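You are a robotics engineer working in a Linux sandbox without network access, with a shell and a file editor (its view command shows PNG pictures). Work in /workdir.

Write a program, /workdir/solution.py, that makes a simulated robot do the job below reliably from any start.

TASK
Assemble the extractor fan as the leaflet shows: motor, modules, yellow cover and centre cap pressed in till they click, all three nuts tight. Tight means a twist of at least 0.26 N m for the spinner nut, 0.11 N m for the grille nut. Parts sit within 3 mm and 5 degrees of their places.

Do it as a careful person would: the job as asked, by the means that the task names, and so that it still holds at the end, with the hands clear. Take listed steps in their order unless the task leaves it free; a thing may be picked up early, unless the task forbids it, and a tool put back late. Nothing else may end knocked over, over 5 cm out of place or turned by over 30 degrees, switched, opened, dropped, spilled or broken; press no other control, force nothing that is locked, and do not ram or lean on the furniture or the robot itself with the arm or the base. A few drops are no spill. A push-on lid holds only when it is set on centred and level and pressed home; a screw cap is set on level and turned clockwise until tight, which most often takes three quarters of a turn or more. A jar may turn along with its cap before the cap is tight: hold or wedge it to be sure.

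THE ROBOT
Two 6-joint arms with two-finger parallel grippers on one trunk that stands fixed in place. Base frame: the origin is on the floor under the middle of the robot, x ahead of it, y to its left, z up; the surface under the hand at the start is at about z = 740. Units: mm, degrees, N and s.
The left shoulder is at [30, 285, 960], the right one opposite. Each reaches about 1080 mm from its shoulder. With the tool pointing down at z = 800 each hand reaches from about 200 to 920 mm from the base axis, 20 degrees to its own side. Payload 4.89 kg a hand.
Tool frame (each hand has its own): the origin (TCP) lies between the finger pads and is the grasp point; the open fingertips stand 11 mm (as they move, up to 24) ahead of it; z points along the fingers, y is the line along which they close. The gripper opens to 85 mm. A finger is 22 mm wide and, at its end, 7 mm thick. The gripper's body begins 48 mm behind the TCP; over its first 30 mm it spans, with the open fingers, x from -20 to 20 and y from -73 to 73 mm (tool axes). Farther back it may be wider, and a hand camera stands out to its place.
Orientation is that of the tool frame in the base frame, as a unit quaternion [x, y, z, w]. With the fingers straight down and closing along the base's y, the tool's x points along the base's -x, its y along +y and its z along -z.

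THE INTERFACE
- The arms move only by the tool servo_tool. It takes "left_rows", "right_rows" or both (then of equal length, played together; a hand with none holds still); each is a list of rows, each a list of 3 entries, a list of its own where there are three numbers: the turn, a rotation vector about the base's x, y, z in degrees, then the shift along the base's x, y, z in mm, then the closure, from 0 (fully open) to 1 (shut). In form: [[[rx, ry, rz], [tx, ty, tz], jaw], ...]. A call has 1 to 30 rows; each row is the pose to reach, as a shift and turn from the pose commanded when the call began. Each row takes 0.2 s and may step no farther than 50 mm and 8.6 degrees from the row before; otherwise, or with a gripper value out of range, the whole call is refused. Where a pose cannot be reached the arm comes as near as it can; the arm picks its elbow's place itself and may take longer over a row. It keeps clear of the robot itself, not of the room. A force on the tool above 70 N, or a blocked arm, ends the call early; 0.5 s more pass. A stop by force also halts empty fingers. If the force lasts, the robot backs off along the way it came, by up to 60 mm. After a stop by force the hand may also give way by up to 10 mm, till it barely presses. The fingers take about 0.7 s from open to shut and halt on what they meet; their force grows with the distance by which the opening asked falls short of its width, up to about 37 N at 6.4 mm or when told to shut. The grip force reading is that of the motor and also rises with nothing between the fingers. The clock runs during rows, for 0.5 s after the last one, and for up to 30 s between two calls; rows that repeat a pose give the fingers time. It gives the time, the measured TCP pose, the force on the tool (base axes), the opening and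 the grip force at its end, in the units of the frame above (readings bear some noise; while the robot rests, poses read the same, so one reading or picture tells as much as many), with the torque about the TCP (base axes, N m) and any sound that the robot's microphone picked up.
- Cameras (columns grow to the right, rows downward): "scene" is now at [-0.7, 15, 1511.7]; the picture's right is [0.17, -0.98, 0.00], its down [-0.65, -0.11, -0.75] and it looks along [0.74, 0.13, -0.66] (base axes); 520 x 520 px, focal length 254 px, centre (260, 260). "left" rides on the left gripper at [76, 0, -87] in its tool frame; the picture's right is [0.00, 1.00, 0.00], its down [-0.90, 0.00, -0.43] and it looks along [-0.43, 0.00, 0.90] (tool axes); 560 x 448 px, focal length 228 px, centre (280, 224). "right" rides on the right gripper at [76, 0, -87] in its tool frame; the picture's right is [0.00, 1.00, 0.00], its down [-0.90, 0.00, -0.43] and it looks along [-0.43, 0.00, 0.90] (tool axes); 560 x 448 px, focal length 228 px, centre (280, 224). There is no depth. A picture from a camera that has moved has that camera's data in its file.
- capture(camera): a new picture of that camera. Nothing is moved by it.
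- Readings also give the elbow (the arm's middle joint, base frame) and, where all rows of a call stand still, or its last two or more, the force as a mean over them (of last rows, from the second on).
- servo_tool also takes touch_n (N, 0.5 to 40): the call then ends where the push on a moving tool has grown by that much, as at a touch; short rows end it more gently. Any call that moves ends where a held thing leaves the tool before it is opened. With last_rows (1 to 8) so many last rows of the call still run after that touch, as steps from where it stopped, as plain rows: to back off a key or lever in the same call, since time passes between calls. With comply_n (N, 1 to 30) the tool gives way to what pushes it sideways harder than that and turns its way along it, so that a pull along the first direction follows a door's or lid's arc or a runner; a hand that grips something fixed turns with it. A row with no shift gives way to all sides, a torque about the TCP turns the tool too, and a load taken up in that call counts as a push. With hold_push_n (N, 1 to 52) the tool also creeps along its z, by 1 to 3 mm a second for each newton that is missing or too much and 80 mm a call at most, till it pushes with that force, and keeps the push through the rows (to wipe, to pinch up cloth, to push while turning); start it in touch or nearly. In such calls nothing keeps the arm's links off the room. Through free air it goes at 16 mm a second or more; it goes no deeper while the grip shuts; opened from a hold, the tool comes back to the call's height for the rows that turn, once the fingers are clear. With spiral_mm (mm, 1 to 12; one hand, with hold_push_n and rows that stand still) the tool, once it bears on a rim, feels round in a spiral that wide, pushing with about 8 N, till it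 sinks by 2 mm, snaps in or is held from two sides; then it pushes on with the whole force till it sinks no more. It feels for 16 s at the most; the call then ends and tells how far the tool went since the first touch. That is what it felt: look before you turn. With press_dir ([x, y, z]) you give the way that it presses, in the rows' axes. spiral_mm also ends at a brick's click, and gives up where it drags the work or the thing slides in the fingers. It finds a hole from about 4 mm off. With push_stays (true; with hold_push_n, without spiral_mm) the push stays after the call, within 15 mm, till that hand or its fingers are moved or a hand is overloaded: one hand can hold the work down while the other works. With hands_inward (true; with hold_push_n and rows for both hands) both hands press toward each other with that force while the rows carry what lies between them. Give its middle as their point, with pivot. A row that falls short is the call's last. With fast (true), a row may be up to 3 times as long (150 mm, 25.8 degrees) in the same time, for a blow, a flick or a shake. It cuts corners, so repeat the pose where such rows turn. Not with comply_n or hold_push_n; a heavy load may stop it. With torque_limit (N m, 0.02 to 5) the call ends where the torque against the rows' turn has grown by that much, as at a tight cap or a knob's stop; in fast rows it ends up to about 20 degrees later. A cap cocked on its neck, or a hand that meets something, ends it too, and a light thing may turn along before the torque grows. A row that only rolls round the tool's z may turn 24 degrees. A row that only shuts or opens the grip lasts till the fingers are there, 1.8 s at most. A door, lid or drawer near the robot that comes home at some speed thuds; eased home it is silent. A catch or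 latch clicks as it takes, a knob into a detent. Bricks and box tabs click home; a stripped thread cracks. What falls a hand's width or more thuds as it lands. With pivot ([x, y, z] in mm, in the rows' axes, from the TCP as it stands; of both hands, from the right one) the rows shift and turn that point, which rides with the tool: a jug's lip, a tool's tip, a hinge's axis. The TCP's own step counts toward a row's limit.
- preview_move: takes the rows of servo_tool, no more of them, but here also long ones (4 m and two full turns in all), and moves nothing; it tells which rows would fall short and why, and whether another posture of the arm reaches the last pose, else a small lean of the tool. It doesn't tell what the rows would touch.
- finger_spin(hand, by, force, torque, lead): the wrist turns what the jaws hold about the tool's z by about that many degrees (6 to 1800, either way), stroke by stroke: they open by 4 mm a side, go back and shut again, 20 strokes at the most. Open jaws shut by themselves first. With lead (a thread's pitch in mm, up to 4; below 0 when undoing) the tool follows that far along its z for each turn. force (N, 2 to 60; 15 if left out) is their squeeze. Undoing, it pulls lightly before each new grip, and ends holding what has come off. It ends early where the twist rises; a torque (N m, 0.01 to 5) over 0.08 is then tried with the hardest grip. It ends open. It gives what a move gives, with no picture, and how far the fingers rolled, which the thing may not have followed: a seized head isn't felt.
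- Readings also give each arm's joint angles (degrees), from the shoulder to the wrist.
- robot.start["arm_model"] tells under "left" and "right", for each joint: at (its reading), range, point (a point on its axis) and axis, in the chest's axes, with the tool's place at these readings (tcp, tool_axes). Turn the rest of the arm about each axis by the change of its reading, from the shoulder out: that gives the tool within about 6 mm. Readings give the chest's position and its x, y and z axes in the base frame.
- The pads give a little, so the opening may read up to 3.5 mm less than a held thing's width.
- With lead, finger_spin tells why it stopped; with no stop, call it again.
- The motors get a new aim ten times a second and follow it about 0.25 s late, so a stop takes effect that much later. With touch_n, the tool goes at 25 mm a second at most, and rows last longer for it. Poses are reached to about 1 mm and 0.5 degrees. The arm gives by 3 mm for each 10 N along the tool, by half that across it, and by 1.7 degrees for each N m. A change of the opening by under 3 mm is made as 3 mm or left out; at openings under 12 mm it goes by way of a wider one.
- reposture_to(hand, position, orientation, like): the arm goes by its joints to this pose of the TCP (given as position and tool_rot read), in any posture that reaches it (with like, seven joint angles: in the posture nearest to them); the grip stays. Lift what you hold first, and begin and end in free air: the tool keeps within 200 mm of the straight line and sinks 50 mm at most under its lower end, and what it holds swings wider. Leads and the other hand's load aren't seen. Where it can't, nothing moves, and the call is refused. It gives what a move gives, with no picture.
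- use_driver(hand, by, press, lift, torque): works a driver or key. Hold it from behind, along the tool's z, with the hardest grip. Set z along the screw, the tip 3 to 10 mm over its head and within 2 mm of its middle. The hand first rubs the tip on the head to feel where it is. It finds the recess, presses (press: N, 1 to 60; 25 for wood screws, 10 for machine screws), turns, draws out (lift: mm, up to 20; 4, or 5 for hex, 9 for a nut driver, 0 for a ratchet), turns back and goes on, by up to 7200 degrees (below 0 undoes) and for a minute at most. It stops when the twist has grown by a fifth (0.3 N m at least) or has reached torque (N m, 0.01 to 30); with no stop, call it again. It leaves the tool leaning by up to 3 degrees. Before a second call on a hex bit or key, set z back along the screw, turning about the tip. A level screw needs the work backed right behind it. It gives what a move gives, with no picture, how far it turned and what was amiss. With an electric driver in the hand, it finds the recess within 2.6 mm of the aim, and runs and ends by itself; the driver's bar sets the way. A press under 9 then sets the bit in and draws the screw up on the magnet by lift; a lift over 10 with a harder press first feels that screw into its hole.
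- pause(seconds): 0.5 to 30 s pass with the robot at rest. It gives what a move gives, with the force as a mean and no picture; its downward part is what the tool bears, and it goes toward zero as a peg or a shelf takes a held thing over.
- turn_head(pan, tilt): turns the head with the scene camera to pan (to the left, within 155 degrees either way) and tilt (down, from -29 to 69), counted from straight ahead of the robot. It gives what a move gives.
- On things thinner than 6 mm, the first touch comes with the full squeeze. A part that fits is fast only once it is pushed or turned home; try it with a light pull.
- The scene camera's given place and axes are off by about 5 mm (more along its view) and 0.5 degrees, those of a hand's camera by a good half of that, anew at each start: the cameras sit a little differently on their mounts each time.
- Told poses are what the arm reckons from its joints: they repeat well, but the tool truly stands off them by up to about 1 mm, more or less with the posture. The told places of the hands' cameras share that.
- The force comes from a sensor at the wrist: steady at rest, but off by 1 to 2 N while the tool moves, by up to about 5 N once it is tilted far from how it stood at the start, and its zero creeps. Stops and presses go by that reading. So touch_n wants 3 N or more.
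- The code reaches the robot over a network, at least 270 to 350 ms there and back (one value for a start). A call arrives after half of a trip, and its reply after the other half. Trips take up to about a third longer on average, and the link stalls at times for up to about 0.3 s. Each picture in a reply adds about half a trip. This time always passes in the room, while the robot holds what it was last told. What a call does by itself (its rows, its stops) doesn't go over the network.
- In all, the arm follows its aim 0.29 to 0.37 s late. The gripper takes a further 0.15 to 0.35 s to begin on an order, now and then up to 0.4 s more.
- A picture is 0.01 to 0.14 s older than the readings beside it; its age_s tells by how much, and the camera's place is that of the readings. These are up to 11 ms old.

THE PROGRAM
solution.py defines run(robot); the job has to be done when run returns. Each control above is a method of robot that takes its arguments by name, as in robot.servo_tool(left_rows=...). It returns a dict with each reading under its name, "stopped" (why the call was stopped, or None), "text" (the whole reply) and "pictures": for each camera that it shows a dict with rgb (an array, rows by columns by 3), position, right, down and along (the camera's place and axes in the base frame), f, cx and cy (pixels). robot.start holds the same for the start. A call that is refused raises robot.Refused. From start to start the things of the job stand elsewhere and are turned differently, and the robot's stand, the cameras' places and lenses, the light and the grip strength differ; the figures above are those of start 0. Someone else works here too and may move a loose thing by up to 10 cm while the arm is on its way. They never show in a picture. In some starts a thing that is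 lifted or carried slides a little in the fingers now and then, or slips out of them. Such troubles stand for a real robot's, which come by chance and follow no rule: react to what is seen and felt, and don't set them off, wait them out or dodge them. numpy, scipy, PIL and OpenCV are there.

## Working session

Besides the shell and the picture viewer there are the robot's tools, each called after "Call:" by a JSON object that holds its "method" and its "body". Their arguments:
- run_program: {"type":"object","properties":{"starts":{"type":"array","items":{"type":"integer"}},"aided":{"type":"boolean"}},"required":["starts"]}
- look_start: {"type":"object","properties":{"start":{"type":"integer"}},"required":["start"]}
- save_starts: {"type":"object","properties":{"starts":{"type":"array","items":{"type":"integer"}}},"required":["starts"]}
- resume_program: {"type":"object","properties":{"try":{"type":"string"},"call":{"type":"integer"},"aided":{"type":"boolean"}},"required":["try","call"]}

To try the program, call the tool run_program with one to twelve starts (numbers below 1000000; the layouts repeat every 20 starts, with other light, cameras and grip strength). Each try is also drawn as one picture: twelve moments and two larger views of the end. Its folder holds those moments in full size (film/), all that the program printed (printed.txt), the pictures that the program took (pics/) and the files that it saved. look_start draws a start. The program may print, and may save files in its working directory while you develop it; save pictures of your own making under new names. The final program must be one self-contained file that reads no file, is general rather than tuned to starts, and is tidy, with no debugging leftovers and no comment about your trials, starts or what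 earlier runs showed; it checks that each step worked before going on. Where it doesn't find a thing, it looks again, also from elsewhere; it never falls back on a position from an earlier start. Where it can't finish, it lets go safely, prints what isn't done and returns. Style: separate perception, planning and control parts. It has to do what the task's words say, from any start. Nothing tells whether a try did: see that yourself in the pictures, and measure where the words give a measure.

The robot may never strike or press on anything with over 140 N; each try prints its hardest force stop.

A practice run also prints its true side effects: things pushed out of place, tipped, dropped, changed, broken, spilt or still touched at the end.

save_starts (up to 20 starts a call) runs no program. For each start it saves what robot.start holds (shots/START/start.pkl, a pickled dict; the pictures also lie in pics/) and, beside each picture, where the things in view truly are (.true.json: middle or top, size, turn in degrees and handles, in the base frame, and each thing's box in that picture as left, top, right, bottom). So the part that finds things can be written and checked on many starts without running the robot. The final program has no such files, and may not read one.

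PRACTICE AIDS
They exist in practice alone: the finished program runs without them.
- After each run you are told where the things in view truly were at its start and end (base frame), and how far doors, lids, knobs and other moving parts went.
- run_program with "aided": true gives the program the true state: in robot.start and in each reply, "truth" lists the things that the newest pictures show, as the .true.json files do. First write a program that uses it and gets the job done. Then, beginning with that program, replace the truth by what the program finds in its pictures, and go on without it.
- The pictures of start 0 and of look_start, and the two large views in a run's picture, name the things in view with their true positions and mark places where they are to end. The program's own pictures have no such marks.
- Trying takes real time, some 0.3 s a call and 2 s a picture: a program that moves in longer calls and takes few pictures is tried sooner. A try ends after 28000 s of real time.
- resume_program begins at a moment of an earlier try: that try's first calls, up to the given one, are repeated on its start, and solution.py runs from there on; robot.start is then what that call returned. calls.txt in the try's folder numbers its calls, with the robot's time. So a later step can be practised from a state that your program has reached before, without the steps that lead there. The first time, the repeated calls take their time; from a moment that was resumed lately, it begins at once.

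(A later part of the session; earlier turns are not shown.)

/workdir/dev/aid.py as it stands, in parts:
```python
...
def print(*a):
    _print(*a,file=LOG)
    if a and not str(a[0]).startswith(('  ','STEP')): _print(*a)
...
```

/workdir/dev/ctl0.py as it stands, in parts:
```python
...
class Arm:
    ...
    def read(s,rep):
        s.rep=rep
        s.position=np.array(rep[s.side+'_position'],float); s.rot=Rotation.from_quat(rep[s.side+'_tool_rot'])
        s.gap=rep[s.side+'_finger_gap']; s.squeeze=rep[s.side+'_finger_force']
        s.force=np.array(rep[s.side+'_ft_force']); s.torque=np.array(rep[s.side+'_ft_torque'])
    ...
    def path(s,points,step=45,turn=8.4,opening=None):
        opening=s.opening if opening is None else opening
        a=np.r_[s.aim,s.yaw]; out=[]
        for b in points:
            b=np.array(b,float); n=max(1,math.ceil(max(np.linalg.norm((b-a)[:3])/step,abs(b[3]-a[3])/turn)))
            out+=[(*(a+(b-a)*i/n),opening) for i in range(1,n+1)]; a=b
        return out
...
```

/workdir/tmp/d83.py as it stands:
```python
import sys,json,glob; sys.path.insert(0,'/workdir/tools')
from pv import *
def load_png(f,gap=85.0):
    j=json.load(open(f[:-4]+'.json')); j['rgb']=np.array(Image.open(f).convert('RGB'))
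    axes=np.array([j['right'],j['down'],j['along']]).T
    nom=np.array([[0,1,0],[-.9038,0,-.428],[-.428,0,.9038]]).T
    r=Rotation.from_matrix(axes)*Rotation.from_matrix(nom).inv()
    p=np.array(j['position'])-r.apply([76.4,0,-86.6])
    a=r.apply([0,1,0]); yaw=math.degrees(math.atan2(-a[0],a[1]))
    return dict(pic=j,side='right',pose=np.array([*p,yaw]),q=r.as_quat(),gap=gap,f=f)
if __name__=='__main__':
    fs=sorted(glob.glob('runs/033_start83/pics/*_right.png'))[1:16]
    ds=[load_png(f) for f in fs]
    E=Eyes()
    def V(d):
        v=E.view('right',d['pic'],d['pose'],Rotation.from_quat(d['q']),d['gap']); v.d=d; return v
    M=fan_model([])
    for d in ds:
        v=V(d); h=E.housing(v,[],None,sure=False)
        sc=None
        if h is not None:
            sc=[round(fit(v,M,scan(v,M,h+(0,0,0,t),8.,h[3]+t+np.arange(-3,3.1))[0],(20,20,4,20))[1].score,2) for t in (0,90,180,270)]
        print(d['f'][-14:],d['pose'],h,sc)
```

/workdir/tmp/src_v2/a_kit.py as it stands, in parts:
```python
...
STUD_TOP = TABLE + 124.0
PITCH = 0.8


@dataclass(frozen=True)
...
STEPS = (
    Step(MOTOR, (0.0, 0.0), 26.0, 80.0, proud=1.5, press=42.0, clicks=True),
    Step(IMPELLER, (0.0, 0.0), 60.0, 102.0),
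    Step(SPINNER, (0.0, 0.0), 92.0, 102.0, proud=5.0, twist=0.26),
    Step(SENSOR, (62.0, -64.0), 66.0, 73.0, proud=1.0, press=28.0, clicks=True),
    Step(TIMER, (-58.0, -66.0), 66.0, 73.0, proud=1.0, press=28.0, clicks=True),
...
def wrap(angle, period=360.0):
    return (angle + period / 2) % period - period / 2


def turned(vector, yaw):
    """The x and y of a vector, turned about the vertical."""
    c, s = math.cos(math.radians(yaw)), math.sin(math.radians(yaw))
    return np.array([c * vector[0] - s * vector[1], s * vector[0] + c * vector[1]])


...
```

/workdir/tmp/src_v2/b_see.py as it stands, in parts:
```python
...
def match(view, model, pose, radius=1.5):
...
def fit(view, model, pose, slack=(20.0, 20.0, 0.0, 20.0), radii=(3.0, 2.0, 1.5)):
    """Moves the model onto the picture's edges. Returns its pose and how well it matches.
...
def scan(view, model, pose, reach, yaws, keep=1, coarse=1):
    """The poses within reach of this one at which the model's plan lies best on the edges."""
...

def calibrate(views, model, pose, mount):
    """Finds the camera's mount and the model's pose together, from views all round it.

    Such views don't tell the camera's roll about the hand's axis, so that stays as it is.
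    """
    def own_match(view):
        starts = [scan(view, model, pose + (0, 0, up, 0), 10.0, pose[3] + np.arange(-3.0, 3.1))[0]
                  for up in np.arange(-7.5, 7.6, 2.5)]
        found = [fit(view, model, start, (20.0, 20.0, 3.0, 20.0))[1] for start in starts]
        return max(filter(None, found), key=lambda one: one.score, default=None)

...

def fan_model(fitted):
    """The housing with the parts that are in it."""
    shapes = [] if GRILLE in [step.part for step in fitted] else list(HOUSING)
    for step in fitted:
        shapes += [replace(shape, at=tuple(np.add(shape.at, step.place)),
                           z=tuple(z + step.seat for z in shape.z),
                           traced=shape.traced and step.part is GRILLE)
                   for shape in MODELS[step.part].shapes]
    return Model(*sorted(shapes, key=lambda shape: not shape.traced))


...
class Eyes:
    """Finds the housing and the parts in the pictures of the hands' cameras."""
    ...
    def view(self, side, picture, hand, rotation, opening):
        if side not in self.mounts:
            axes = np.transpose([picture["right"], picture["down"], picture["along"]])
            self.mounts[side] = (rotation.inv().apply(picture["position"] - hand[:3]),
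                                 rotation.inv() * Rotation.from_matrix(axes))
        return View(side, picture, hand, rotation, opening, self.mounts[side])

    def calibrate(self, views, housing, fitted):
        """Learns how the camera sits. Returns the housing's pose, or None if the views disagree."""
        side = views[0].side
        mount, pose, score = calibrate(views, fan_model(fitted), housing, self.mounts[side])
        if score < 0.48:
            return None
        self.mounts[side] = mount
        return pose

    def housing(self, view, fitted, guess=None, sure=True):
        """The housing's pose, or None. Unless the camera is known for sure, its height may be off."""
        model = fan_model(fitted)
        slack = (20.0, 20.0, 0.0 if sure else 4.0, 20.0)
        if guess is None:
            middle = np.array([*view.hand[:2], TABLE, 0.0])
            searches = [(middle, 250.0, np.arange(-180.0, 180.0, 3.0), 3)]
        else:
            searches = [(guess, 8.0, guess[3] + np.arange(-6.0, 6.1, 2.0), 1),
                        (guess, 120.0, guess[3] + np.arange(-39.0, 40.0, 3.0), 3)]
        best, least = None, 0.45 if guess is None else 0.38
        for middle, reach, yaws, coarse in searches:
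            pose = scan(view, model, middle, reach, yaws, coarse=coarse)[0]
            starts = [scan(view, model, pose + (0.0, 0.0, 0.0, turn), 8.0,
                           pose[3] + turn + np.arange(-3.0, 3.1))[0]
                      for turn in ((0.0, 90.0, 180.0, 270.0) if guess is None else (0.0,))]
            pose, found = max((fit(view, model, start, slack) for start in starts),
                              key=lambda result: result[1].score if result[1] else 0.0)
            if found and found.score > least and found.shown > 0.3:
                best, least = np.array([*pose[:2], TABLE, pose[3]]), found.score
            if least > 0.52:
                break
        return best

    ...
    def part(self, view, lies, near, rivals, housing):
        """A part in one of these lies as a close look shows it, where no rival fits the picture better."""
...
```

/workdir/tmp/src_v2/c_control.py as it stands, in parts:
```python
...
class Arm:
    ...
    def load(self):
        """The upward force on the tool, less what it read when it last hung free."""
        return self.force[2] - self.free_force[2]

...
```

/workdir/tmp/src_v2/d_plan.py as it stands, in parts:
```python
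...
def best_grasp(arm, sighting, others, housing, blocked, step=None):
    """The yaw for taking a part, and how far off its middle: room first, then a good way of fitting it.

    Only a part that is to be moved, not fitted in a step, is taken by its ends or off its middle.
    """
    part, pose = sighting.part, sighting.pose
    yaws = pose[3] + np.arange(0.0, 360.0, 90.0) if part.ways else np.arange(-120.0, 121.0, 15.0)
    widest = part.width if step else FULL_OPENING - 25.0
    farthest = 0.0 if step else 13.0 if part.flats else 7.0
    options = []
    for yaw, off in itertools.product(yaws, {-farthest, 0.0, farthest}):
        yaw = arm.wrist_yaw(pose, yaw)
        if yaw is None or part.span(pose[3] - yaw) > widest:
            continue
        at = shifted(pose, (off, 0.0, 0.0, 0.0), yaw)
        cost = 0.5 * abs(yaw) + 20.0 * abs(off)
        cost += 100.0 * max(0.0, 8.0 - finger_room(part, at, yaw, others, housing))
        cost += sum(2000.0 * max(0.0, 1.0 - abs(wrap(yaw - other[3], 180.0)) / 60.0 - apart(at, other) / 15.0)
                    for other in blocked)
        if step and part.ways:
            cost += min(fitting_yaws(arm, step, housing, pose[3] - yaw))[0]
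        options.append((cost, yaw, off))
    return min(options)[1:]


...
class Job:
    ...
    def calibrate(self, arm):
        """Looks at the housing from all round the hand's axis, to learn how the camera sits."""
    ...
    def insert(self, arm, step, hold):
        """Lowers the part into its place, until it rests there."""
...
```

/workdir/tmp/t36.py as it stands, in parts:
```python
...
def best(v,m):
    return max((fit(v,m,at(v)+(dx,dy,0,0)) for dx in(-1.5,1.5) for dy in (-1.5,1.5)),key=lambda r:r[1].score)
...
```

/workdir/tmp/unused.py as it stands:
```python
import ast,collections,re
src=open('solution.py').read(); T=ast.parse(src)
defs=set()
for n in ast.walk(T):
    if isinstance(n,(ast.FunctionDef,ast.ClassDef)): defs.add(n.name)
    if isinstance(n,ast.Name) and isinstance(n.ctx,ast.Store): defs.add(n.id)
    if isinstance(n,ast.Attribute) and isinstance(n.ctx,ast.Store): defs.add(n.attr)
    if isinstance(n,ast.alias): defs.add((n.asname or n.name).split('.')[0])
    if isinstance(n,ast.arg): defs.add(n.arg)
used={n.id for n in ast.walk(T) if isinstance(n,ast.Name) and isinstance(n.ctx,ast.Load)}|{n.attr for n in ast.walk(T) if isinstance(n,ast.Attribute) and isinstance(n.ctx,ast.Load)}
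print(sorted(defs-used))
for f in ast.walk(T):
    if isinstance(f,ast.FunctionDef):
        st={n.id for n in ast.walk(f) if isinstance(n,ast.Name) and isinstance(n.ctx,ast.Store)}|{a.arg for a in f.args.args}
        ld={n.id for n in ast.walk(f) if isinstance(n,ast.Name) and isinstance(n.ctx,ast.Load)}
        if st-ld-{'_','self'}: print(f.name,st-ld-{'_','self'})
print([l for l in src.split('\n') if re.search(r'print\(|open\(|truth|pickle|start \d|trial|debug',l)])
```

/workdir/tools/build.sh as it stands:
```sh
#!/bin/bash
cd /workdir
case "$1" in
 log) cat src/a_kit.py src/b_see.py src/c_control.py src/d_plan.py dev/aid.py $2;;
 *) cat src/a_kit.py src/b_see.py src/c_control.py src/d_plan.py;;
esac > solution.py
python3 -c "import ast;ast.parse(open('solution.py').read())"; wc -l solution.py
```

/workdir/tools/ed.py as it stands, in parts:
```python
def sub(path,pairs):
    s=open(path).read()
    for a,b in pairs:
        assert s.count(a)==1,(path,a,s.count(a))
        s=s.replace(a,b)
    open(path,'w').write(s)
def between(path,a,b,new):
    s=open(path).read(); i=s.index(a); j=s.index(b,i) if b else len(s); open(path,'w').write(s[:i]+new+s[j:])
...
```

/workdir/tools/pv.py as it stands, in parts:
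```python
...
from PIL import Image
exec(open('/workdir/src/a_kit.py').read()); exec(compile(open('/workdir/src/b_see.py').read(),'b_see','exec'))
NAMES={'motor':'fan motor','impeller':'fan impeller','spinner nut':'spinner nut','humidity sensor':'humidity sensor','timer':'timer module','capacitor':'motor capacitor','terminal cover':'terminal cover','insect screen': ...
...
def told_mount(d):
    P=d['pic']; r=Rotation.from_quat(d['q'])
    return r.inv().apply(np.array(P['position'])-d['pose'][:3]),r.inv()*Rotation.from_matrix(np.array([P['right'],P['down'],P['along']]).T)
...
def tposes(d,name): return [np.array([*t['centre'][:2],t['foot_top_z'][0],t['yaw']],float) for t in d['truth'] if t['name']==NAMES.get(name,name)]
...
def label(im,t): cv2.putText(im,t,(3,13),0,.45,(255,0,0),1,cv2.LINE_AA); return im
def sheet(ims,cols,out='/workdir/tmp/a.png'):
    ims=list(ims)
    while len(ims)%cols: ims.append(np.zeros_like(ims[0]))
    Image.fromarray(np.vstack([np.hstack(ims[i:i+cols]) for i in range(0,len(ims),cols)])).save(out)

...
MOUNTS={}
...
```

```bash
cd /workdir && cat > tmp/d83b.py <<'EOF'
import sys,json,glob; sys.path.insert(0,'/workdir/tools'); sys.path.insert(0,'/workdir/tmp')
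from d83 import *
import d83,pv
src=open('/workdir/src/b_see.py').read()
fs=sorted(glob.glob('runs/033_start83/pics/*_right.png'))[1:16]
ds=[load_png(f) for f in fs]
M=fan_model([])
for reach in (10.0,16.0,25.0):
    g=dict(vars(pv)); exec(src.replace("pose + (0, 0, up, 0), 10.0,",f"pose + (0, 0, up, 0), {reach},"),g)
    for k in (1,6,11):
        E=g['Eyes']()
        vs=[E.view('right',d['pic'],d['pose'],Rotation.from_quat(d['q']),d['gap']) for d in ds[k:k+4]]
        rough=E.housing(vs[-1],[],None,sure=False)
        t=time.process_time()
        m,p,s=g['calibrate'](vs,g['fan_model']([]),rough,E.mounts['right'])
        print(reach,k,rough,'->',p,round(s,2),m[0]-E.mounts['right'][0],(m[1]*E.mounts['right'][1].inv()).as_rotvec(degrees=True),round(time.process_time()-t,1),'s')
EOF
./py tmp/d83b.py
```

```text
10.0 1 [571.91  55.26 740.   -23.79] -> [578.61  50.68 740.   -23.76] 0.69 [-4.2  -6.29  2.41] [0.19 0.2  0.  ] 12.1 s
10.0 6 [571.93  54.77 740.   -23.79] -> [578.6   50.59 740.   -23.76] 0.7 [-4.17 -6.82  2.5 ] [ 0.06  0.16 -0.  ] 10.6 s
10.0 11 [571.99  54.93 740.   -23.78] -> [578.58  50.63 740.   -23.77] 0.69 [-3.98 -6.89  2.44] [ 0.05  0.14 -0.  ] 12.1 s
16.0 1 [571.91  55.26 740.   -23.79] -> [578.61  50.68 740.   -23.76] 0.69 [-4.2  -6.29  2.41] [0.19 0.2  0.  ] 12.3 s
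16.0 6 [571.93  54.77 740.   -23.79] -> [578.6   50.59 740.   -23.76] 0.7 [-4.17 -6.82  2.5 ] [0.06 0.16 0.  ] 10.4 s
16.0 11 [571.99  54.93 740.   -23.78] -> [578.58  50.63 740.   -23.77] 0.69 [-3.98 -6.89  2.44] [0.05 0.14 0.  ] 9.0 s
25.0 1 [571.91  55.26 740.   -23.79] -> [578.61  50.68 740.   -23.76] 0.69 [-4.2  -6.29  2.41] [0.19 0.2  0.  ] 13.5 s
25.0 6 [571.93  54.77 740.   -23.79] -> [578.6   50.59 740.   -23.76] 0.7 [-4.17 -6.82  2.5 ] [0.06 0.16 0.  ] 14.3 s
25.0 11 [571.99  54.93 740.   -23.78] -> [578.58  50.63 740.   -23.77] 0.69 [-3.98 -6.89  2.44] [0.05 0.14 0.  ] 14.6 s
```

```bash
cd /workdir && cat tools/data.py tools/calall.py tools/ed.py; ls tmp/*.py; ls runs | sed 's/_start.*//' | uniq -c
```

```text
import pickle,glob,numpy as np
def load(f): d=pickle.load(open(f,'rb')); d['f']=f; return d
def index(pat='runs/02[01]_*/v*.pkl'):
    out=[]
    for f in sorted(glob.glob('/workdir/'+pat)):
        d=load(f); out.append({k:d.get(k) for k in('f','side','pose','gap','fitted','held','mount')})
    return out
from pv import *
I=index(sys.argv[2] if len(sys.argv)>2 else 'runs/02[01]_*/v*.pkl'); out={}; k=int(sys.argv[1])
for n,(run,g) in enumerate(itertools.groupby(I,key=runof)):
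    if n%2!=k: continue
    g=list(g)
    for side in('right','left'):
        c=[i for i in g if i['side']==side]
        j=[j for j in range(len(c)-3) if abs(abs(c[j]['pose'][3]-c[j+1]['pose'][3])-230)<3 and abs(c[j]['pose'][2]-920)<2]
        if not j: continue
        ds=[load(i['f']) for i in c[j[0]:j[0]+4]]; M=told_mount(load(c[0]['f'])); vs=[mkview(d,M) for d in ds]; t=tposes(ds[0],'fan housing')[0]
        m,p,s=calibrate(vs,fan_model(STEPS[:ds[0]['fitted']]),t+(1,1,0,.5),M); out[run,side]=m
        print(run,side,ds[0]['fitted'],m[0],(m[1]*M[1].inv()).as_rotvec(degrees=True),p-t,round(s,2))
pickle.dump(out,open(f'/workdir/tmp/mounts{min(out)[0]}.pkl','wb'))
def sub(path,pairs):
    s=open(path).read()
    for a,b in pairs:
        assert s.count(a)==1,(path,a,s.count(a))
        s=s.replace(a,b)
    open(path,'w').write(s)
def between(path,a,b,new):
    s=open(path).read(); i=s.index(a); j=s.index(b,i) if b else len(s); open(path,'w').write(s[:i]+new+s[j:])
A,B,C,P='src/a_kit.py','src/b_see.py','src/c_control.py','src/d_plan.py'
tmp/d83.py
tmp/d83b.py
tmp/e.py
tmp/ev.py
tmp/evs.py
tmp/solution_v1.py
tmp/solution_v2.py
tmp/t1.py
tmp/t10.py
tmp/t11.py
tmp/t12.py
tmp/t13.py
tmp/t14.py
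tmp/t15.py
tmp/t16.py
tmp/t17.py
tmp/t18.py
tmp/t19.py
tmp/t2.py
tmp/t20.py
tmp/t21.py
tmp/t22.py
tmp/t23.py
tmp/t3.py
tmp/t30.py
tmp/t31.py
tmp/t32.py
tmp/t33.py
tmp/t34.py
tmp/t35.py
tmp/t36.py
tmp/t37.py
tmp/t38.py
tmp/t39.py
tmp/t4.py
tmp/t40.py
tmp/t41.py
tmp/t42.py
tmp/t43.py
tmp/t44.py
tmp/t5.py
tmp/t6.py
tmp/t7.py
tmp/t8.py
tmp/t9.py
tmp/unused.py
      1 002
      1 003
      1 004
      1 005
      1 006
      1 007
      1 008
      1 009
      1 010
      1 011
      1 012
      1 013
      1 014
      1 015
      1 016
      1 017
      1 018
      1 019
      3 020
     12 021
     12 022
     12 023
      8 024
      4 025
      8 026
      8 027
      8 028
      8 029
      1 030
      8 031
      6 032
     12 033
```

```bash
cd /workdir && cat > tmp/d83c.py <<'EOF'
import sys,json,glob; sys.path.insert(0,'/workdir/tools'); sys.path.insert(0,'/workdir/tmp')
from d83 import *
import d83,pv
src=open('/workdir/src/b_see.py').read()
fs=sorted(glob.glob('runs/033_start83/pics/*_right.png'))[1:16]
ds=[load_png(f) for f in fs]
for d in ds: d['pose'][:2]-=(0.4,1.45)
for reach in (10.0,25.0):
    g=dict(vars(pv)); exec(src.replace("pose + (0, 0, up, 0), 10.0,",f"pose + (0, 0, up, 0), {reach},"),g)
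    for k in (1,6,11):
        E=g['Eyes']()
        V=lambda d:E.view('right',d['pic'],d['pose'],Rotation.from_quat(d['q']),d['gap'])
        h=E.housing(V(ds[0]),[],None,sure=False)
        vs=[V(d) for d in ds[k:k+4]]
        rough=E.housing(vs[-1],[],h,sure=False)
        t=time.process_time()
        m,p,s=g['calibrate'](vs,g['fan_model']([]),rough,E.mounts['right'])
        print(reach,k,rough,'->',p,round(s,2),m[0]-E.mounts['right'][0],(m[1]*E.mounts['right'][1].inv()).as_rotvec(degrees=True),round(time.process_time()-t,1),'s')
EOF
./py tmp/d83c.py; nproc; uptime
```

```text
10.0 1 [571.09  55.26 740.   -23.79] -> [577.25  50.86 740.   -23.72] 0.29 [-3.76 -5.2   2.42] [0.33 0.17 0.  ] 10.8 s
10.0 6 [571.1   54.76 740.   -23.79] -> [577.35  50.68 740.   -23.77] 0.3 [-3.64 -6.37  2.52] [ 0.07  0.1  -0.  ] 8.1 s
10.0 11 [571.17  54.93 740.   -23.78] -> [577.64  51.01 740.   -23.77] 0.32 [-3.54 -5.96  2.7 ] [0.15 0.02 0.  ] 8.9 s
25.0 1 [571.09  55.26 740.   -23.79] -> [578.21  49.23 740.   -23.76] 0.69 [-3.8  -7.75  2.41] [ 0.19  0.2  -0.  ] 8.8 s
25.0 6 [571.1   54.76 740.   -23.79] -> [578.2   49.14 740.   -23.76] 0.7 [-3.77 -8.26  2.5 ] [0.06 0.16 0.  ] 10.5 s
25.0 11 [571.17  54.93 740.   -23.78] -> [578.18  49.18 740.   -23.77] 0.69 [-3.58 -8.34  2.44] [0.05 0.14 0.  ] 8.9 s
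2
 22:15:26 up 15:28,  0 users,  load average: 1.04, 0.69, 0.53
```

```bash
cd /workdir && cat > tmp/m1.py <<'EOF'
import sys; sys.path.insert(0,'/workdir/tools')
from pv import *
sets=[]; seen=set()
for run in sorted(glob.glob('/workdir/runs/0[23]*_start*')):
    fs=sorted(glob.glob(run+'/v*.pkl'))
    if not fs: continue
    ds=[load(f) for f in fs]
    for side in ('right','left'):
        c=[d for d in ds if d['side']==side]
        j=[j for j in range(len(c)-3) if abs(abs(c[j]['pose'][3]-c[j+1]['pose'][3])-230)<3 and abs(c[j]['pose'][2]-920)<2]
        if not j: continue
        key=(run.split('_')[-1],side,c[j[0]]['fitted'])
        m=next((d['mount'] for d in c if d.get('mount')),None) or MOUNTS.get((run.split('/')[-1],side))
        if key in seen or m is None: continue
        seen.add(key)
        M=told_mount(c[0])
        sets.append(dict(key=key,files=[d['f'] for d in c[j[0]:j[0]+4]],first=c[0]['f'],mount=m,told=M))
        print(key,m[0]-M[0],(m[1]*M[1].inv()).as_rotvec(degrees=True))
pickle.dump(sets,open('tmp/calsets.pkl','wb'))
e=np.array([[*(s['mount'][0]-s['told'][0]),*(s['mount'][1]*s['told'][1].inv()).as_rotvec(degrees=True)] for s in sets])
print(len(e),e.mean(0),e.std(0),np.abs(e).max(0))
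EOF
./py tmp/m1.py | tail -60
```

```text
('start33', 'right', 0) [-3.25 -1.93  2.5 ] [ 0.15  0.31 -0.  ]
('start33', 'left', 3) [0.03 2.41 1.3 ] [-0.18 -0.08 -0.  ]
('start34', 'right', 0) [-2.93 -1.07 -1.49] [ 0.19 -0.16  0.  ]
('start34', 'left', 3) [-1.16 -5.    1.93] [-0.09 -0.35 -0.  ]
('start36', 'right', 0) [ 1.8  -0.41 -3.71] [ 0.04 -0.06 -0.  ]
('start36', 'left', 4) [-1.71 -2.45 -2.39] [0.18 0.24 0.  ]
('start37', 'right', 0) [-0.76 -2.68 -3.96] [-0.01 -0.03 -0.  ]
('start37', 'left', 7) [ 2.46  0.37 -2.09] [-0.2  0.2  0. ]
('start23', 'right', 0) [-2.97  1.54 -5.62] [-0.17  0.17  0.  ]
('start23', 'left', 7) [-4.68  0.04  4.95] [ 0.16 -0.01 -0.  ]
('start25', 'right', 0) [ 1.88 -1.31 -6.56] [-0.03  0.17  0.  ]
('start25', 'left', 4) [ 2.43 -2.32 -2.25] [-0.12 -0.09 -0.  ]
('start35', 'right', 0) [-0.44  0.35 -1.07] [-0.01  0.01 -0.  ]
('start35', 'left', 7) [-3.83 -0.99  2.9 ] [ 0.01 -0.26 -0.  ]
('start38', 'right', 0) [-2.88  0.66 -3.9 ] [0.03 0.01 0.  ]
('start38', 'left', 7) [-3.23 -0.1   0.55] [-0.07  0.06 -0.  ]
('start39', 'right', 0) [ 1.97  0.72 -1.47] [-0.11  0.33 -0.  ]
('start39', 'left', 3) [-2.81 -3.22  2.64] [-0.1   0.17  0.  ]
('start40', 'right', 0) [ 2.47  0.53 -5.13] [-0.07 -0.2  -0.  ]
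('start40', 'left', 1) [ 5.45 -0.39 -2.48] [-0.32  0.15 -0.  ]
('start44', 'right', 0) [ 1.78 -1.2  -0.32] [ 0.26 -0.15  0.  ]
('start44', 'left', 1) [-0.17 -0.45  0.19] [-0.04  0.19 -0.  ]
('start47', 'right', 0) [2.82 1.6  1.94] [ 0.39 -0.13 -0.  ]
('start47', 'left', 7) [-2.15 -3.57  3.46] [-0.22 -0.31  0.  ]
('start48', 'right', 0) [-2.82 -3.18 -3.8 ] [ 0.3   0.14 -0.  ]
('start48', 'left', 7) [ 0.69  1.41 -2.06] [ 0.02  0.02 -0.  ]
('start51', 'right', 0) [-3.3  -0.49 -1.63] [ 0.22  0.26 -0.  ]
('start51', 'left', 0) [ 1.57  0.47 -4.07] [0.24 0.25 0.  ]
('start52', 'right', 0) [ 2.62 -3.79 -7.42] [ 0.21  0.28 -0.  ]
('start52', 'left', 7) [ 2.98 -0.08  5.42] [-0.15 -0.23  0.  ]
('start56', 'right', 0) [-3.18 -0.37  3.22] [-0.29  0.12 -0.  ]
('start56', 'left', 4) [ 1.53  0.56 -5.01] [-0.21  0.1   0.  ]
('start41', 'right', 0) [-0.72  2.32  0.54] [ 0.35  0.17 -0.  ]
('start42', 'right', 0) [0.17 2.59 0.56] [-0.06  0.29  0.  ]
('start43', 'right', 0) [-1.32 -0.66  2.04] [ 0.15  0.17 -0.  ]
('start45', 'right', 0) [ 2.29 -3.94 -5.57] [-0.03 -0.18  0.  ]
('start46', 'right', 0) [-1.48  0.71  0.49] [-0.18  0.31  0.  ]
('start42', 'left', 2) [ 1.72 -3.39 -3.17] [ 0.09 -0.08  0.  ]
('start43', 'left', 5) [-0.98  0.19  5.87] [ 0.01 -0.12  0.  ]
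('start45', 'left', 3) [ 1.32 -4.07  2.88] [-0.65  0.05  0.  ]
('start48', 'left', 2) [ 1.25  1.18 -2.05] [ 0.01 -0.02 -0.  ]
('start33', 'left', 0) [-0.35  3.14  1.28] [ 0.04 -0.03  0.  ]
('start41', 'left', 6) [-1.11  2.12  3.22] [-0.05 -0.15  0.  ]
('start42', 'left', 6) [ 1.75 -3.71 -2.95] [-0.02 -0.02  0.  ]
('start48', 'left', 3) [ 1.41  0.79 -2.12] [-0.02  0.01 -0.  ]
('start24', 'left', 1) [-2.74 -1.74  5.27] [-0.11 -0.01  0.  ]
('start30', 'left', 6) [-0.28 -0.89 -1.25] [-0.07 -0.22 -0.  ]
('start33', 'left', 2) [0.42 1.98 1.74] [-0.14 -0.32 -0.  ]
('start34', 'left', 1) [-1.32 -4.04  3.53] [-0.12 -0.4   0.  ]
('start41', 'left', 5) [-0.89  2.33  3.47] [-0.08 -0.21  0.  ]
('start24', 'left', 0) [-3.22 -1.52  4.51] [0.03 0.21 0.  ]
('start25', 'left', 0) [ 2.66 -1.76 -1.79] [-0.04 -0.13  0.  ]
('start26', 'left', 3) [-2.31 -0.57  0.23] [-0.25 -0.47  0.  ]
('start32', 'left', 2) [ 2.29 -2.22 -1.53] [-0.08 -0.06  0.  ]
('start37', 'left', 3) [ 3.81  0.81 -1.87] [-0.04 -0.11  0.  ]
('start38', 'left', 5) [-4.15  0.22  0.03] [-0.05  0.31 -0.  ]
('start47', 'left', 5) [-1.11 -3.18  3.52] [-0.07 -0.51  0.  ]
('start27', 'left', 5) [-3.14 -0.37  2.54] [ 0.38  0.04 -0.  ]
('start35', 'left', 5) [-4.16 -1.01  3.22] [-0.24 -0.21  0.  ]
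81 [-0.29 -0.45 -0.23  0.   -0.01  0.  ] [2.34 1.98 3.13 0.2  0.21 0.  ] [5.45 5.   7.42 0.65 0.51 0.  ]
```

```bash
cd /workdir && cat > tmp/e.py <<'EOF'
import sys; sys.path.insert(0,'tools')
from ed import *
sub(B,[("""        starts = [scan(view, model, pose + (0, 0, up, 0), 10.0, pose[3] + np.arange(-3.0, 3.1))[0]
                  for up in np.arange(-7.5, 7.6, 2.5)]
""","""        starts = [scan(view, model, pose + (0, 0, up, 0), 32.0, pose[3] + np.arange(-3.0, 3.1))[0]
                  for up in np.arange(-15.0, 15.1, 3.0)]
"""),
('''        """Learns how the camera sits. Returns the housing's pose, or None if the views disagree."""
        side = views[0].side
        mount, pose, score = calibrate(views, fan_model(fitted), housing, self.mounts[side])
        if score < 0.48:
''','''        """Learns how the camera sits. Returns the housing's pose, or None if the views disagree.

        With the camera known, they also tell for sure which way round the empty housing stands.
        """
        side, model = views[0].side, fan_model(fitted)
        mount, pose, score = calibrate(views, model, housing, self.mounts[side])
        turn = 0.0 if fitted else best_turn(views, model, pose)
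        if turn:
            mount, pose, score = calibrate(views, model, pose + (0.0, 0.0, 0.0, turn), mount)
        if score < 0.48:
'''),
('''def fan_model(fitted):
''','''def best_turn(views, model, pose):
    """The quarter turn after which the model matches all the views best."""
    def merit(turn):
        matches = (match(view, model, pose + (0.0, 0.0, 0.0, turn)) for view in views)
        return sum(one.score for one in matches if one)

    return max(QUARTERS, key=merit)


def fan_model(fitted):
'''),
("for turn in ((0.0, 90.0, 180.0, 270.0) if guess is None else (0.0,))]","for turn in (QUARTERS if guess is None else (0.0,))]"),
])
sub(A,[("PITCH = 0.8\n","PITCH = 0.8\nQUARTERS = (0.0, 90.0, 180.0, 270.0)\n")])
sub(P,[("pose[3] + np.arange(0.0, 360.0, 90.0) if part.ways","np.add(pose[3], QUARTERS) if part.ways")])
EOF
./py tmp/e.py
cat > tmp/m2.py <<'EOF'
import sys; sys.path.insert(0,'/workdir/tools')
from pv import *
k=int(sys.argv[1]); N=int(sys.argv[2]); rng=np.random.default_rng(k+int(sys.argv[3]))
sets=pickle.load(open('tmp/calsets.pkl','rb'))
for i in rng.permutation(len(sets))[:N]:
    s=sets[i]; ds=[load(f) for f in s['files']]; side=s['key'][1]; fitted=list(STEPS[:s['key'][2]])
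    a=rng.uniform(0,360); off=np.array([*turned((rng.uniform(7,12),0),a),rng.choice([-1,1])*rng.uniform(6,13)])
    tilt=np.array([*rng.normal(0,.45,2),0])
    E=Eyes(); E.mounts[side]=(s['mount'][0]+off,Rotation.from_rotvec(tilt,degrees=True)*s['mount'][1])
    V=lambda d:E.view(side,d['pic'],d['pose'],Rotation.from_quat(d['q']),d['gap'])
    ref=Eyes(); ref.mounts[side]=s['mount']
    truth=ref.housing(ref.view(side,ds[3]['pic'],ds[3]['pose'],Rotation.from_quat(ds[3]['q']),85.),fitted,None if not fitted else (tposes(ds[3],'fan housing') or [None])[0])
    if truth is None: print(s['key'],'no truth'); continue
    t0=time.process_time()
    h=truth; note=''
    if side=='right' and not fitted:
        h=E.housing(V(load(s['first'])),[],None,sure=False)
        if h is None: note='first:None'; h=truth+(8,8,0,0)
        else: note=f'first yaw err {wrap(h[3]-truth[3]):.0f}'
        force=rng.choice([0,0,90,180,270]); h=h+(0,0,0,force); note+=f' forced {force}'
    vs=[V(d) for d in ds]
    rough=E.housing(vs[-1],fitted,h,sure=False)
    r=E.calibrate(vs,h if rough is None else rough,fitted)
    print(s['key'],off.round(0),tilt[:2],note,'rough',None if rough is None else (rough-truth)[[0,1]].round(0),'->',None if r is None else (np.array([*(r-truth)[:2],wrap(r[3]-truth[3])]),E.mounts[side][0]-s['mount'][0]),round(time.process_time()-t0),flush=True)
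EOF
(./py tmp/m2.py 0 18 0 > tmp/m2_0.txt 2>&1 &) ; ./py tmp/m2.py 1 18 0 > tmp/m2_1.txt 2>&1; sleep 20; cat tmp/m2_0.txt tmp/m2_1.txt
```

```text
('start30', 'left', 6) [ -7.  -4. -11.] [0.71 0.59]  rough [ 1. -9.] -> (array([ 0.1 ,  0.36, -0.01]), array([ 0.02, -0.04,  0.  ])) 20
('start31', 'left', 0) [-5.  6. 12.] [ 0.45 -0.28]  rough [7. 5.] -> (array([-0.14, -0.12, -0.06]), array([-0.01, -0.01, -0.  ])) 24
('start52', 'right', 0) [-9.  0. 10.] [-0.59 -0.3 ] first yaw err -0 forced 0 rough [4. 8.] -> (array([-0.06, -0.06,  0.03]), array([ 0.01, -0.02,  0.01])) 27
('start24', 'left', 1) [  0.  -9. -10.] [-0.28 -0.17]  rough [  0. -11.] -> (array([ 0.01,  0.03, -0.01]), array([-0.01, -0.01,  0.  ])) 19
('start56', 'left', 4) [ -1. -11.   7.] [ 0.58 -0.34]  rough [ -2. -13.] -> (array([-0.05,  0.01, -0.01]), array([-0.01,  0.01, -0.  ])) 24
('start22', 'left', 7) [ 7. -1. 12.] [-0.19 -0.33]  rough None -> (array([-0.39,  0.03,  0.05]), array([-0.01, -0.06, -0.  ])) 24
('start44', 'right', 0) [  7.  10. -12.] [-0.6  -0.63] first:None forced 270 rough None -> (array([0.08, 0.01, 0.06]), array([-0.  ,  0.01,  0.  ])) 44
('start30', 'left', 7) [  4. -11.  10.] [ 0.39 -0.58]  rough [ -8. -10.] -> (array([-0.12, -0.12,  0.04]), array([-0.01,  0.01, -0.  ])) 20
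('start29', 'right', 0) [ 10.   3. -10.] [ 0.17 -0.26] first:None forced 0 rough [-11.  -4.] -> (array([0.02, 0.02, 0.01]), array([-0.  ,  0.01,  0.01])) 26
('start24', 'left', 3) [  0. -10. -13.] [-0.34  0.64]  rough [-4. -9.] -> (array([-0.14, -0.03,  0.04]), array([-0.01, -0.02, -0.  ])) 21
('start26', 'left', 7) [  8.   4. -13.] [0.38 0.03]  rough [-3.  3.] -> (array([0.17, 0.2 , 0.04]), array([ 0.02, -0.03,  0.  ])) 22
('start48', 'left', 2) [ 1. 11. -8.] [-0.64  0.12]  rough [ 5. 14.] -> (array([-0.09,  0.06,  0.04]), array([-0.  , -0.03,  0.01])) 18
('start22', 'right', 0) [-10.  -4.  -8.] [0.16 0.6 ] first yaw err -0 forced 90 rough [ 8. -0.] -> (array([-0.37,  0.07,  0.02]), array([-0.02, -0.05,  0.02])) 47
('start39', 'left', 3) [-8. -8. 10.] [-1.06  0.55]  rough [ 5. -6.] -> (array([-0.21,  0.05,  0.07]), array([ 0.  , -0.01,  0.  ])) 25
('start42', 'left', 6) [  6.   7. -12.] [0.17 0.14]  rough [-4.  8.] -> (array([-0.16,  0.09,  0.05]), array([-0.01,  0.01, -0.  ])) 19
('start32', 'right', 0) [-10.   6.  -9.] [ 0.49 -0.13] first yaw err 0 forced 0 rough [6. 9.] -> (array([ 0.13, -0.2 ,  0.08]), array([-0.02,  0.06,  0.01])) 24
('start35', 'left', 5) [-2. 10.  7.] [-0.67  0.14]  rough [ 6. 12.] -> (array([-0.24,  0.21,  0.01]), array([-0.  , -0.02,  0.  ])) 24
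('start42', 'right', 0) [-7.  6.  9.] [ 0.23 -0.13] first yaw err 1 forced 0 rough [3. 9.] -> (array([-0.12,  0.13,  0.09]), array([ 0.  ,  0.01, -0.  ])) 27
('start51', 'right', 0) [ 4. 10. -7.] [-0.48  0.41] first yaw err -0 forced 0 rough [-11.   8.] -> (array([-0.46, -0.17,  0.03]), array([-0.01,  0.03,  0.  ])) 24
('start45', 'right', 0) [ 7. -7.  6.] [ 0.12 -0.44] first yaw err 0 forced 0 rough [-1. -8.] -> (array([-0.07,  0.11,  0.  ]), array([-0.01, -0.03, -0.01])) 25
('start32', 'left', 2) [  4.  -7. -10.] [ 0.34 -0.74]  rough [-6. -7.] -> (array([ 0.07, -0.05, -0.01]), array([ 0.01,  0.01, -0.01])) 21
('start41', 'left', 5) [  6.   8. -12.] [-0.36  0.34]  rough [-1. 13.] -> (array([ 0.08,  0.06, -0.02]), array([0.01, 0.  , 0.  ])) 20
('start27', 'right', 0) [ 10.   2. -12.] [-0.05 -0.2 ] first:None forced 270 rough None -> (array([ 0.01, -0.09, -0.03]), array([ 0.01, -0.01,  0.  ])) 48
('start37', 'left', 3) [ 0. 11. 12.] [0.4  0.31]  rough [ 3. 10.] -> (array([ 0.05, -0.19,  0.06]), array([ 0.  , -0.02,  0.01])) 24
('start29', 'left', 1) [ 5.  8. -8.] [0.21 0.39]  rough [-5.  8.] -> (array([-0.05,  0.1 , -0.01]), array([-0.,  0., -0.])) 20
('start22', 'right', 0) [-6.  4.  9.] [-1.01 -0.06] first yaw err 0 forced 0 rough [0. 8.] -> (array([-0.37,  0.06,  0.02]), array([0.01, 0.01, 0.  ])) 24
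('start27', 'left', 5) [-8.  7.  9.] [ 0.39 -0.06]  rough None -> (array([-0.05, -0.01,  0.08]), array([ 0.  , -0.01, -0.  ])) 26
('start21', 'right', 0) [ 3. -8. 10.] [-0.39 -0.68] first yaw err -0 forced 0 rough [-0. -5.] -> (array([-0.01,  0.23, -0.05]), array([-0.01,  0.03, -0.  ])) 27
('start39', 'left', 3) [-0.  7. -8.] [-0.09  0.38]  rough [-0.  8.] -> (array([-0.21,  0.04,  0.07]), array([0.01, 0.01, 0.01])) 20
('start44', 'left', 1) [  6.   6. -11.] [-0.47  0.3 ]  rough [-6. 10.] -> (array([-0.07, -0.2 ,  0.02]), array([-0.  ,  0.03,  0.01])) 15
('start35', 'left', 7) [ 6. -9. -9.] [0.28 1.15]  rough [-14.  -4.] -> (array([ 0.03,  0.02, -0.07]), array([-0.01, -0.01, -0.  ])) 21
('start32', 'right', 0) [ 6.  5. -8.] [-0.23 -0.16] first yaw err 0 forced 0 rough [-4.  1.] -> (array([ 0.13, -0.19,  0.08]), array([-0.  ,  0.02,  0.  ])) 26
('start41', 'right', 0) [ 11.  -2. -11.] [-0.38 -0.14] first yaw err 0 forced 180 rough [-6. -6.] -> (array([0.09, 0.07, 0.02]), array([ 0.,  0., -0.])) 42
('start29', 'right', 0) [-4. -9.  9.] [ 0.66 -0.02] first:None forced 0 rough [ 8. -5.] -> (array([0.02, 0.02, 0.01]), array([-0., -0.,  0.])) 29
('start27', 'left', 7) [-11.  -0.  11.] [0.19 0.13]  rough None -> (array([-0.01,  0.11, -0.01]), array([0.  , 0.02, 0.01])) 25
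('start36', 'left', 4) [ 9. -2. -8.] [-0.48 -0.41]  rough [-7.  4.] -> (array([-0.21,  0.03,  0.  ]), array([0.  , 0.01, 0.01])) 20
```

```bash
cd /workdir && grep -n "def housing" -A26 src/b_see.py && cat > tmp/e.py <<'EOF'
import sys; sys.path.insert(0,'tools')
from ed import *
between(B,"            starts = [scan(view, model, pose + (0.0, 0.0, 0.0, turn), 8.0,","            pose, found = max((fit(view, model, start, slack)",
"""            starts = [scan(view, model, pose + (0.0, 0.0, up, turn), 8.0,
                           pose[3] + turn + np.arange(-3.0, 3.1))[0] for turn in turns for up in heights]
""")
sub(B,[("""        slack = (20.0, 20.0, 0.0 if sure else 4.0, 20.0)
        if guess is None:
""","""        slack = (20.0, 20.0, 0.0 if sure else 4.0, 20.0)
        turns, heights = QUARTERS if guess is None else (0.0,), (0.0,) if sure else (-8.0, 0.0, 8.0)
        if guess is None:
""")])
EOF
./py tmp/e.py
cat > tmp/m3.py <<'EOF'
import sys; sys.path.insert(0,'/workdir/tools')
from pv import *
k=int(sys.argv[1]); rng=np.random.default_rng(k)
sets=[s for s in pickle.load(open('tmp/calsets.pkl','rb')) if s['key'][1:]==('right',0)]
for s in sets[k::2]:
    d=load(s['first']); V=lambda E:E.view('right',d['pic'],d['pose'],Rotation.from_quat(d['q']),d['gap'])
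    ref=Eyes(); ref.mounts['right']=s['mount']; truth=ref.housing(V(ref),[],None)
    if truth is None: print(s['key'],'not in first view'); continue
    out=[]
    for sign in (-1,1):
        a=rng.uniform(0,360); off=np.array([*turned((rng.uniform(5,12),0),a),sign*rng.uniform(8,13)])
        E=Eyes(); E.mounts['right']=(s['mount'][0]+off,Rotation.from_rotvec([*rng.normal(0,.45,2),0],degrees=True)*s['mount'][1])
        t0=time.process_time(); h=E.housing(V(E),[],None,sure=False)
        out.append((int(off[2]),None if h is None else [int(x) for x in (*(h-truth)[:2],wrap(h[3]-truth[3]))],round(time.process_time()-t0)))
    print(s['key'],out,flush=True)
EOF
(./py tmp/m3.py 0 > tmp/m3_0.txt 2>&1 &) ; timeout 500 ./py tmp/m3.py 1 > tmp/m3_1.txt 2>&1; sleep 15; cat tmp/m3_0.txt tmp/m3_1.txt
```

```text
523:    def housing(self, view, fitted, guess=None, sure=True):
524-        """The housing's pose, or None. Unless the camera is known for sure, its height may be off."""
525-        model = fan_model(fitted)
526-        slack = (20.0, 20.0, 0.0 if sure else 4.0, 20.0)
527-        if guess is None:
528-            middle = np.array([*view.hand[:2], TABLE, 0.0])
529-            searches = [(middle, 250.0, np.arange(-180.0, 180.0, 3.0), 3)]
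530-        else:
531-            searches = [(guess, 8.0, guess[3] + np.arange(-6.0, 6.1, 2.0), 1),
532-                        (guess, 120.0, guess[3] + np.arange(-39.0, 40.0, 3.0), 3)]
533-        best, least = None, 0.45 if guess is None else 0.38
534-        for middle, reach, yaws, coarse in searches:
535-            pose = scan(view, model, middle, reach, yaws, coarse=coarse)[0]
536-            starts = [scan(view, model, pose + (0.0, 0.0, 0.0, turn), 8.0,
537-                           pose[3] + turn + np.arange(-3.0, 3.1))[0]
538-                      for turn in (QUARTERS if guess is None else (0.0,))]
539-            pose, found = max((fit(view, model, start, slack) for start in starts),
540-                              key=lambda result: result[1].score if result[1] else 0.0)
541-            if found and found.score > least and found.shown > 0.3:
542-                best, least = np.array([*pose[:2], TABLE, pose[3]]), found.score
543-            if least > 0.52:
544-                break
545-        return best
546-
547-    def survey(self, view, parts, housing):
548-        """All that may be one of the parts. The table behind the housing is the leaflet's place."""
549-        view = beside_fan(view, housing)
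('start20', 'right', 0) [(-8, [5, -5, 0], 6), (11, [-5, -3, 0], 8)]
('start31', 'right', 0) [(-12, [2, -3, 0], 6), (10, [-6, 9, 0], 7)]
('start22', 'right', 0) [(-11, [-7, 0, 0], 6), (12, [8, 8, 0], 8)]
('start26', 'right', 0) [(-8, [2, -8, 0], 6), (12, [0, 6, 0], 8)]
('start29', 'right', 0) [(-10, [5, -4, 0], 7), (11, None, 9)]
('start32', 'right', 0) [(-12, [2, -7, 0], 5), (11, [-3, 9, 0], 7)]
('start34', 'right', 0) [(-8, [4, 4, 0], 5), (12, [7, -7, 0], 7)]
('start37', 'right', 0) [(-10, [4, -6, 0], 7), (10, [-15, 0, 0], 7)]
('start25', 'right', 0) [(-10, [12, 0, 0], 7), (11, [-8, 0, 0], 7)]
('start38', 'right', 0) [(-12, [-12, 2, 0], 5), (12, [-8, 0, 0], 7)]
('start40', 'right', 0) [(-9, [-5, -8, 0], 7), (11, [-5, 2, 0], 7)]
('start47', 'right', 0) [(-11, [-1, -5, 0], 6), (8, [-12, 2, 0], 6)]
('start51', 'right', 0) [(-9, [-8, 1, 0], 5), (9, [0, 5, 0], 5)]
('start56', 'right', 0) [(-9, [-5, -9, 0], 6), (9, [12, -10, 0], 7)]
('start42', 'right', 0) [(-10, [-4, -5, 0], 6), (12, [-1, -6, 0], 7)]
('start45', 'right', 0) [(-9, [-7, 6, 0], 6), (8, [-5, 8, 0], 5)]
('start28', 'right', 0) [(-8, [9, 1, 0], 7), (10, [8, 4, 0], 9)]
('start21', 'right', 0) [(-9, [0, -8, 0], 6), (10, [6, 3, 0], 7)]
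('start24', 'right', 0) [(-10, [5, -8, 0], 6), (9, [0, -8, 0], 7)]
('start27', 'right', 0) [(-11, [-9, 2, 0], 7), (10, [-8, 1, 0], 7)]
('start30', 'right', 0) [(-9, [-5, -5, 0], 7), (8, [8, -2, 0], 8)]
('start33', 'right', 0) [(-12, [-3, -5, 0], 5), (12, [-6, -6, 0], 6)]
('start36', 'right', 0) [(-11, [-9, 2, 0], 5), (12, [-2, 12, 0], 6)]
('start23', 'right', 0) [(-10, [10, 0, 0], 6), (12, [6, -9, 0], 7)]
('start35', 'right', 0) [(-9, [-2, 12, 0], 6), (9, [-3, -6, 0], 7)]
('start39', 'right', 0) [(-8, [-5, 7, 0], 5), (9, [-8, 9, 0], 6)]
('start44', 'right', 0) [(-11, [7, 3, 0], 7), (12, None, 8)]
('start48', 'right', 0) [(-11, [-6, 1, 0], 7), (11, [4, 7, 0], 7)]
('start52', 'right', 0) [(-9, [-10, -9, 0], 6), (9, [-3, 6, 0], 6)]
('start41', 'right', 0) [(-11, [10, -5, 0], 7), (11, [11, -6, 0], 8)]
('start43', 'right', 0) [(-8, [5, 0, 0], 7), (10, [5, 9, 0], 8)]
('start46', 'right', 0) [(-12, [5, 6, 0], 6), (9, [-1, 15, 0], 6)]
```

```bash
cd /workdir && tools/build.sh && ./py tmp/unused.py; awk 'length>110' solution.py | head; cp solution.py tmp/solution_v3.py; rm -rf tmp/src_v3; cp -r src tmp/src_v3
```

```text
1528 solution.py
['_', '__init__', 'vote']
scan {'vote'}
['            print("The fan is assembled.")', '            print(f"Stopped: {reason}. Not done: {names}.")', '                print(f"Trying the {step.part.name} again: {reason}.")']
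```

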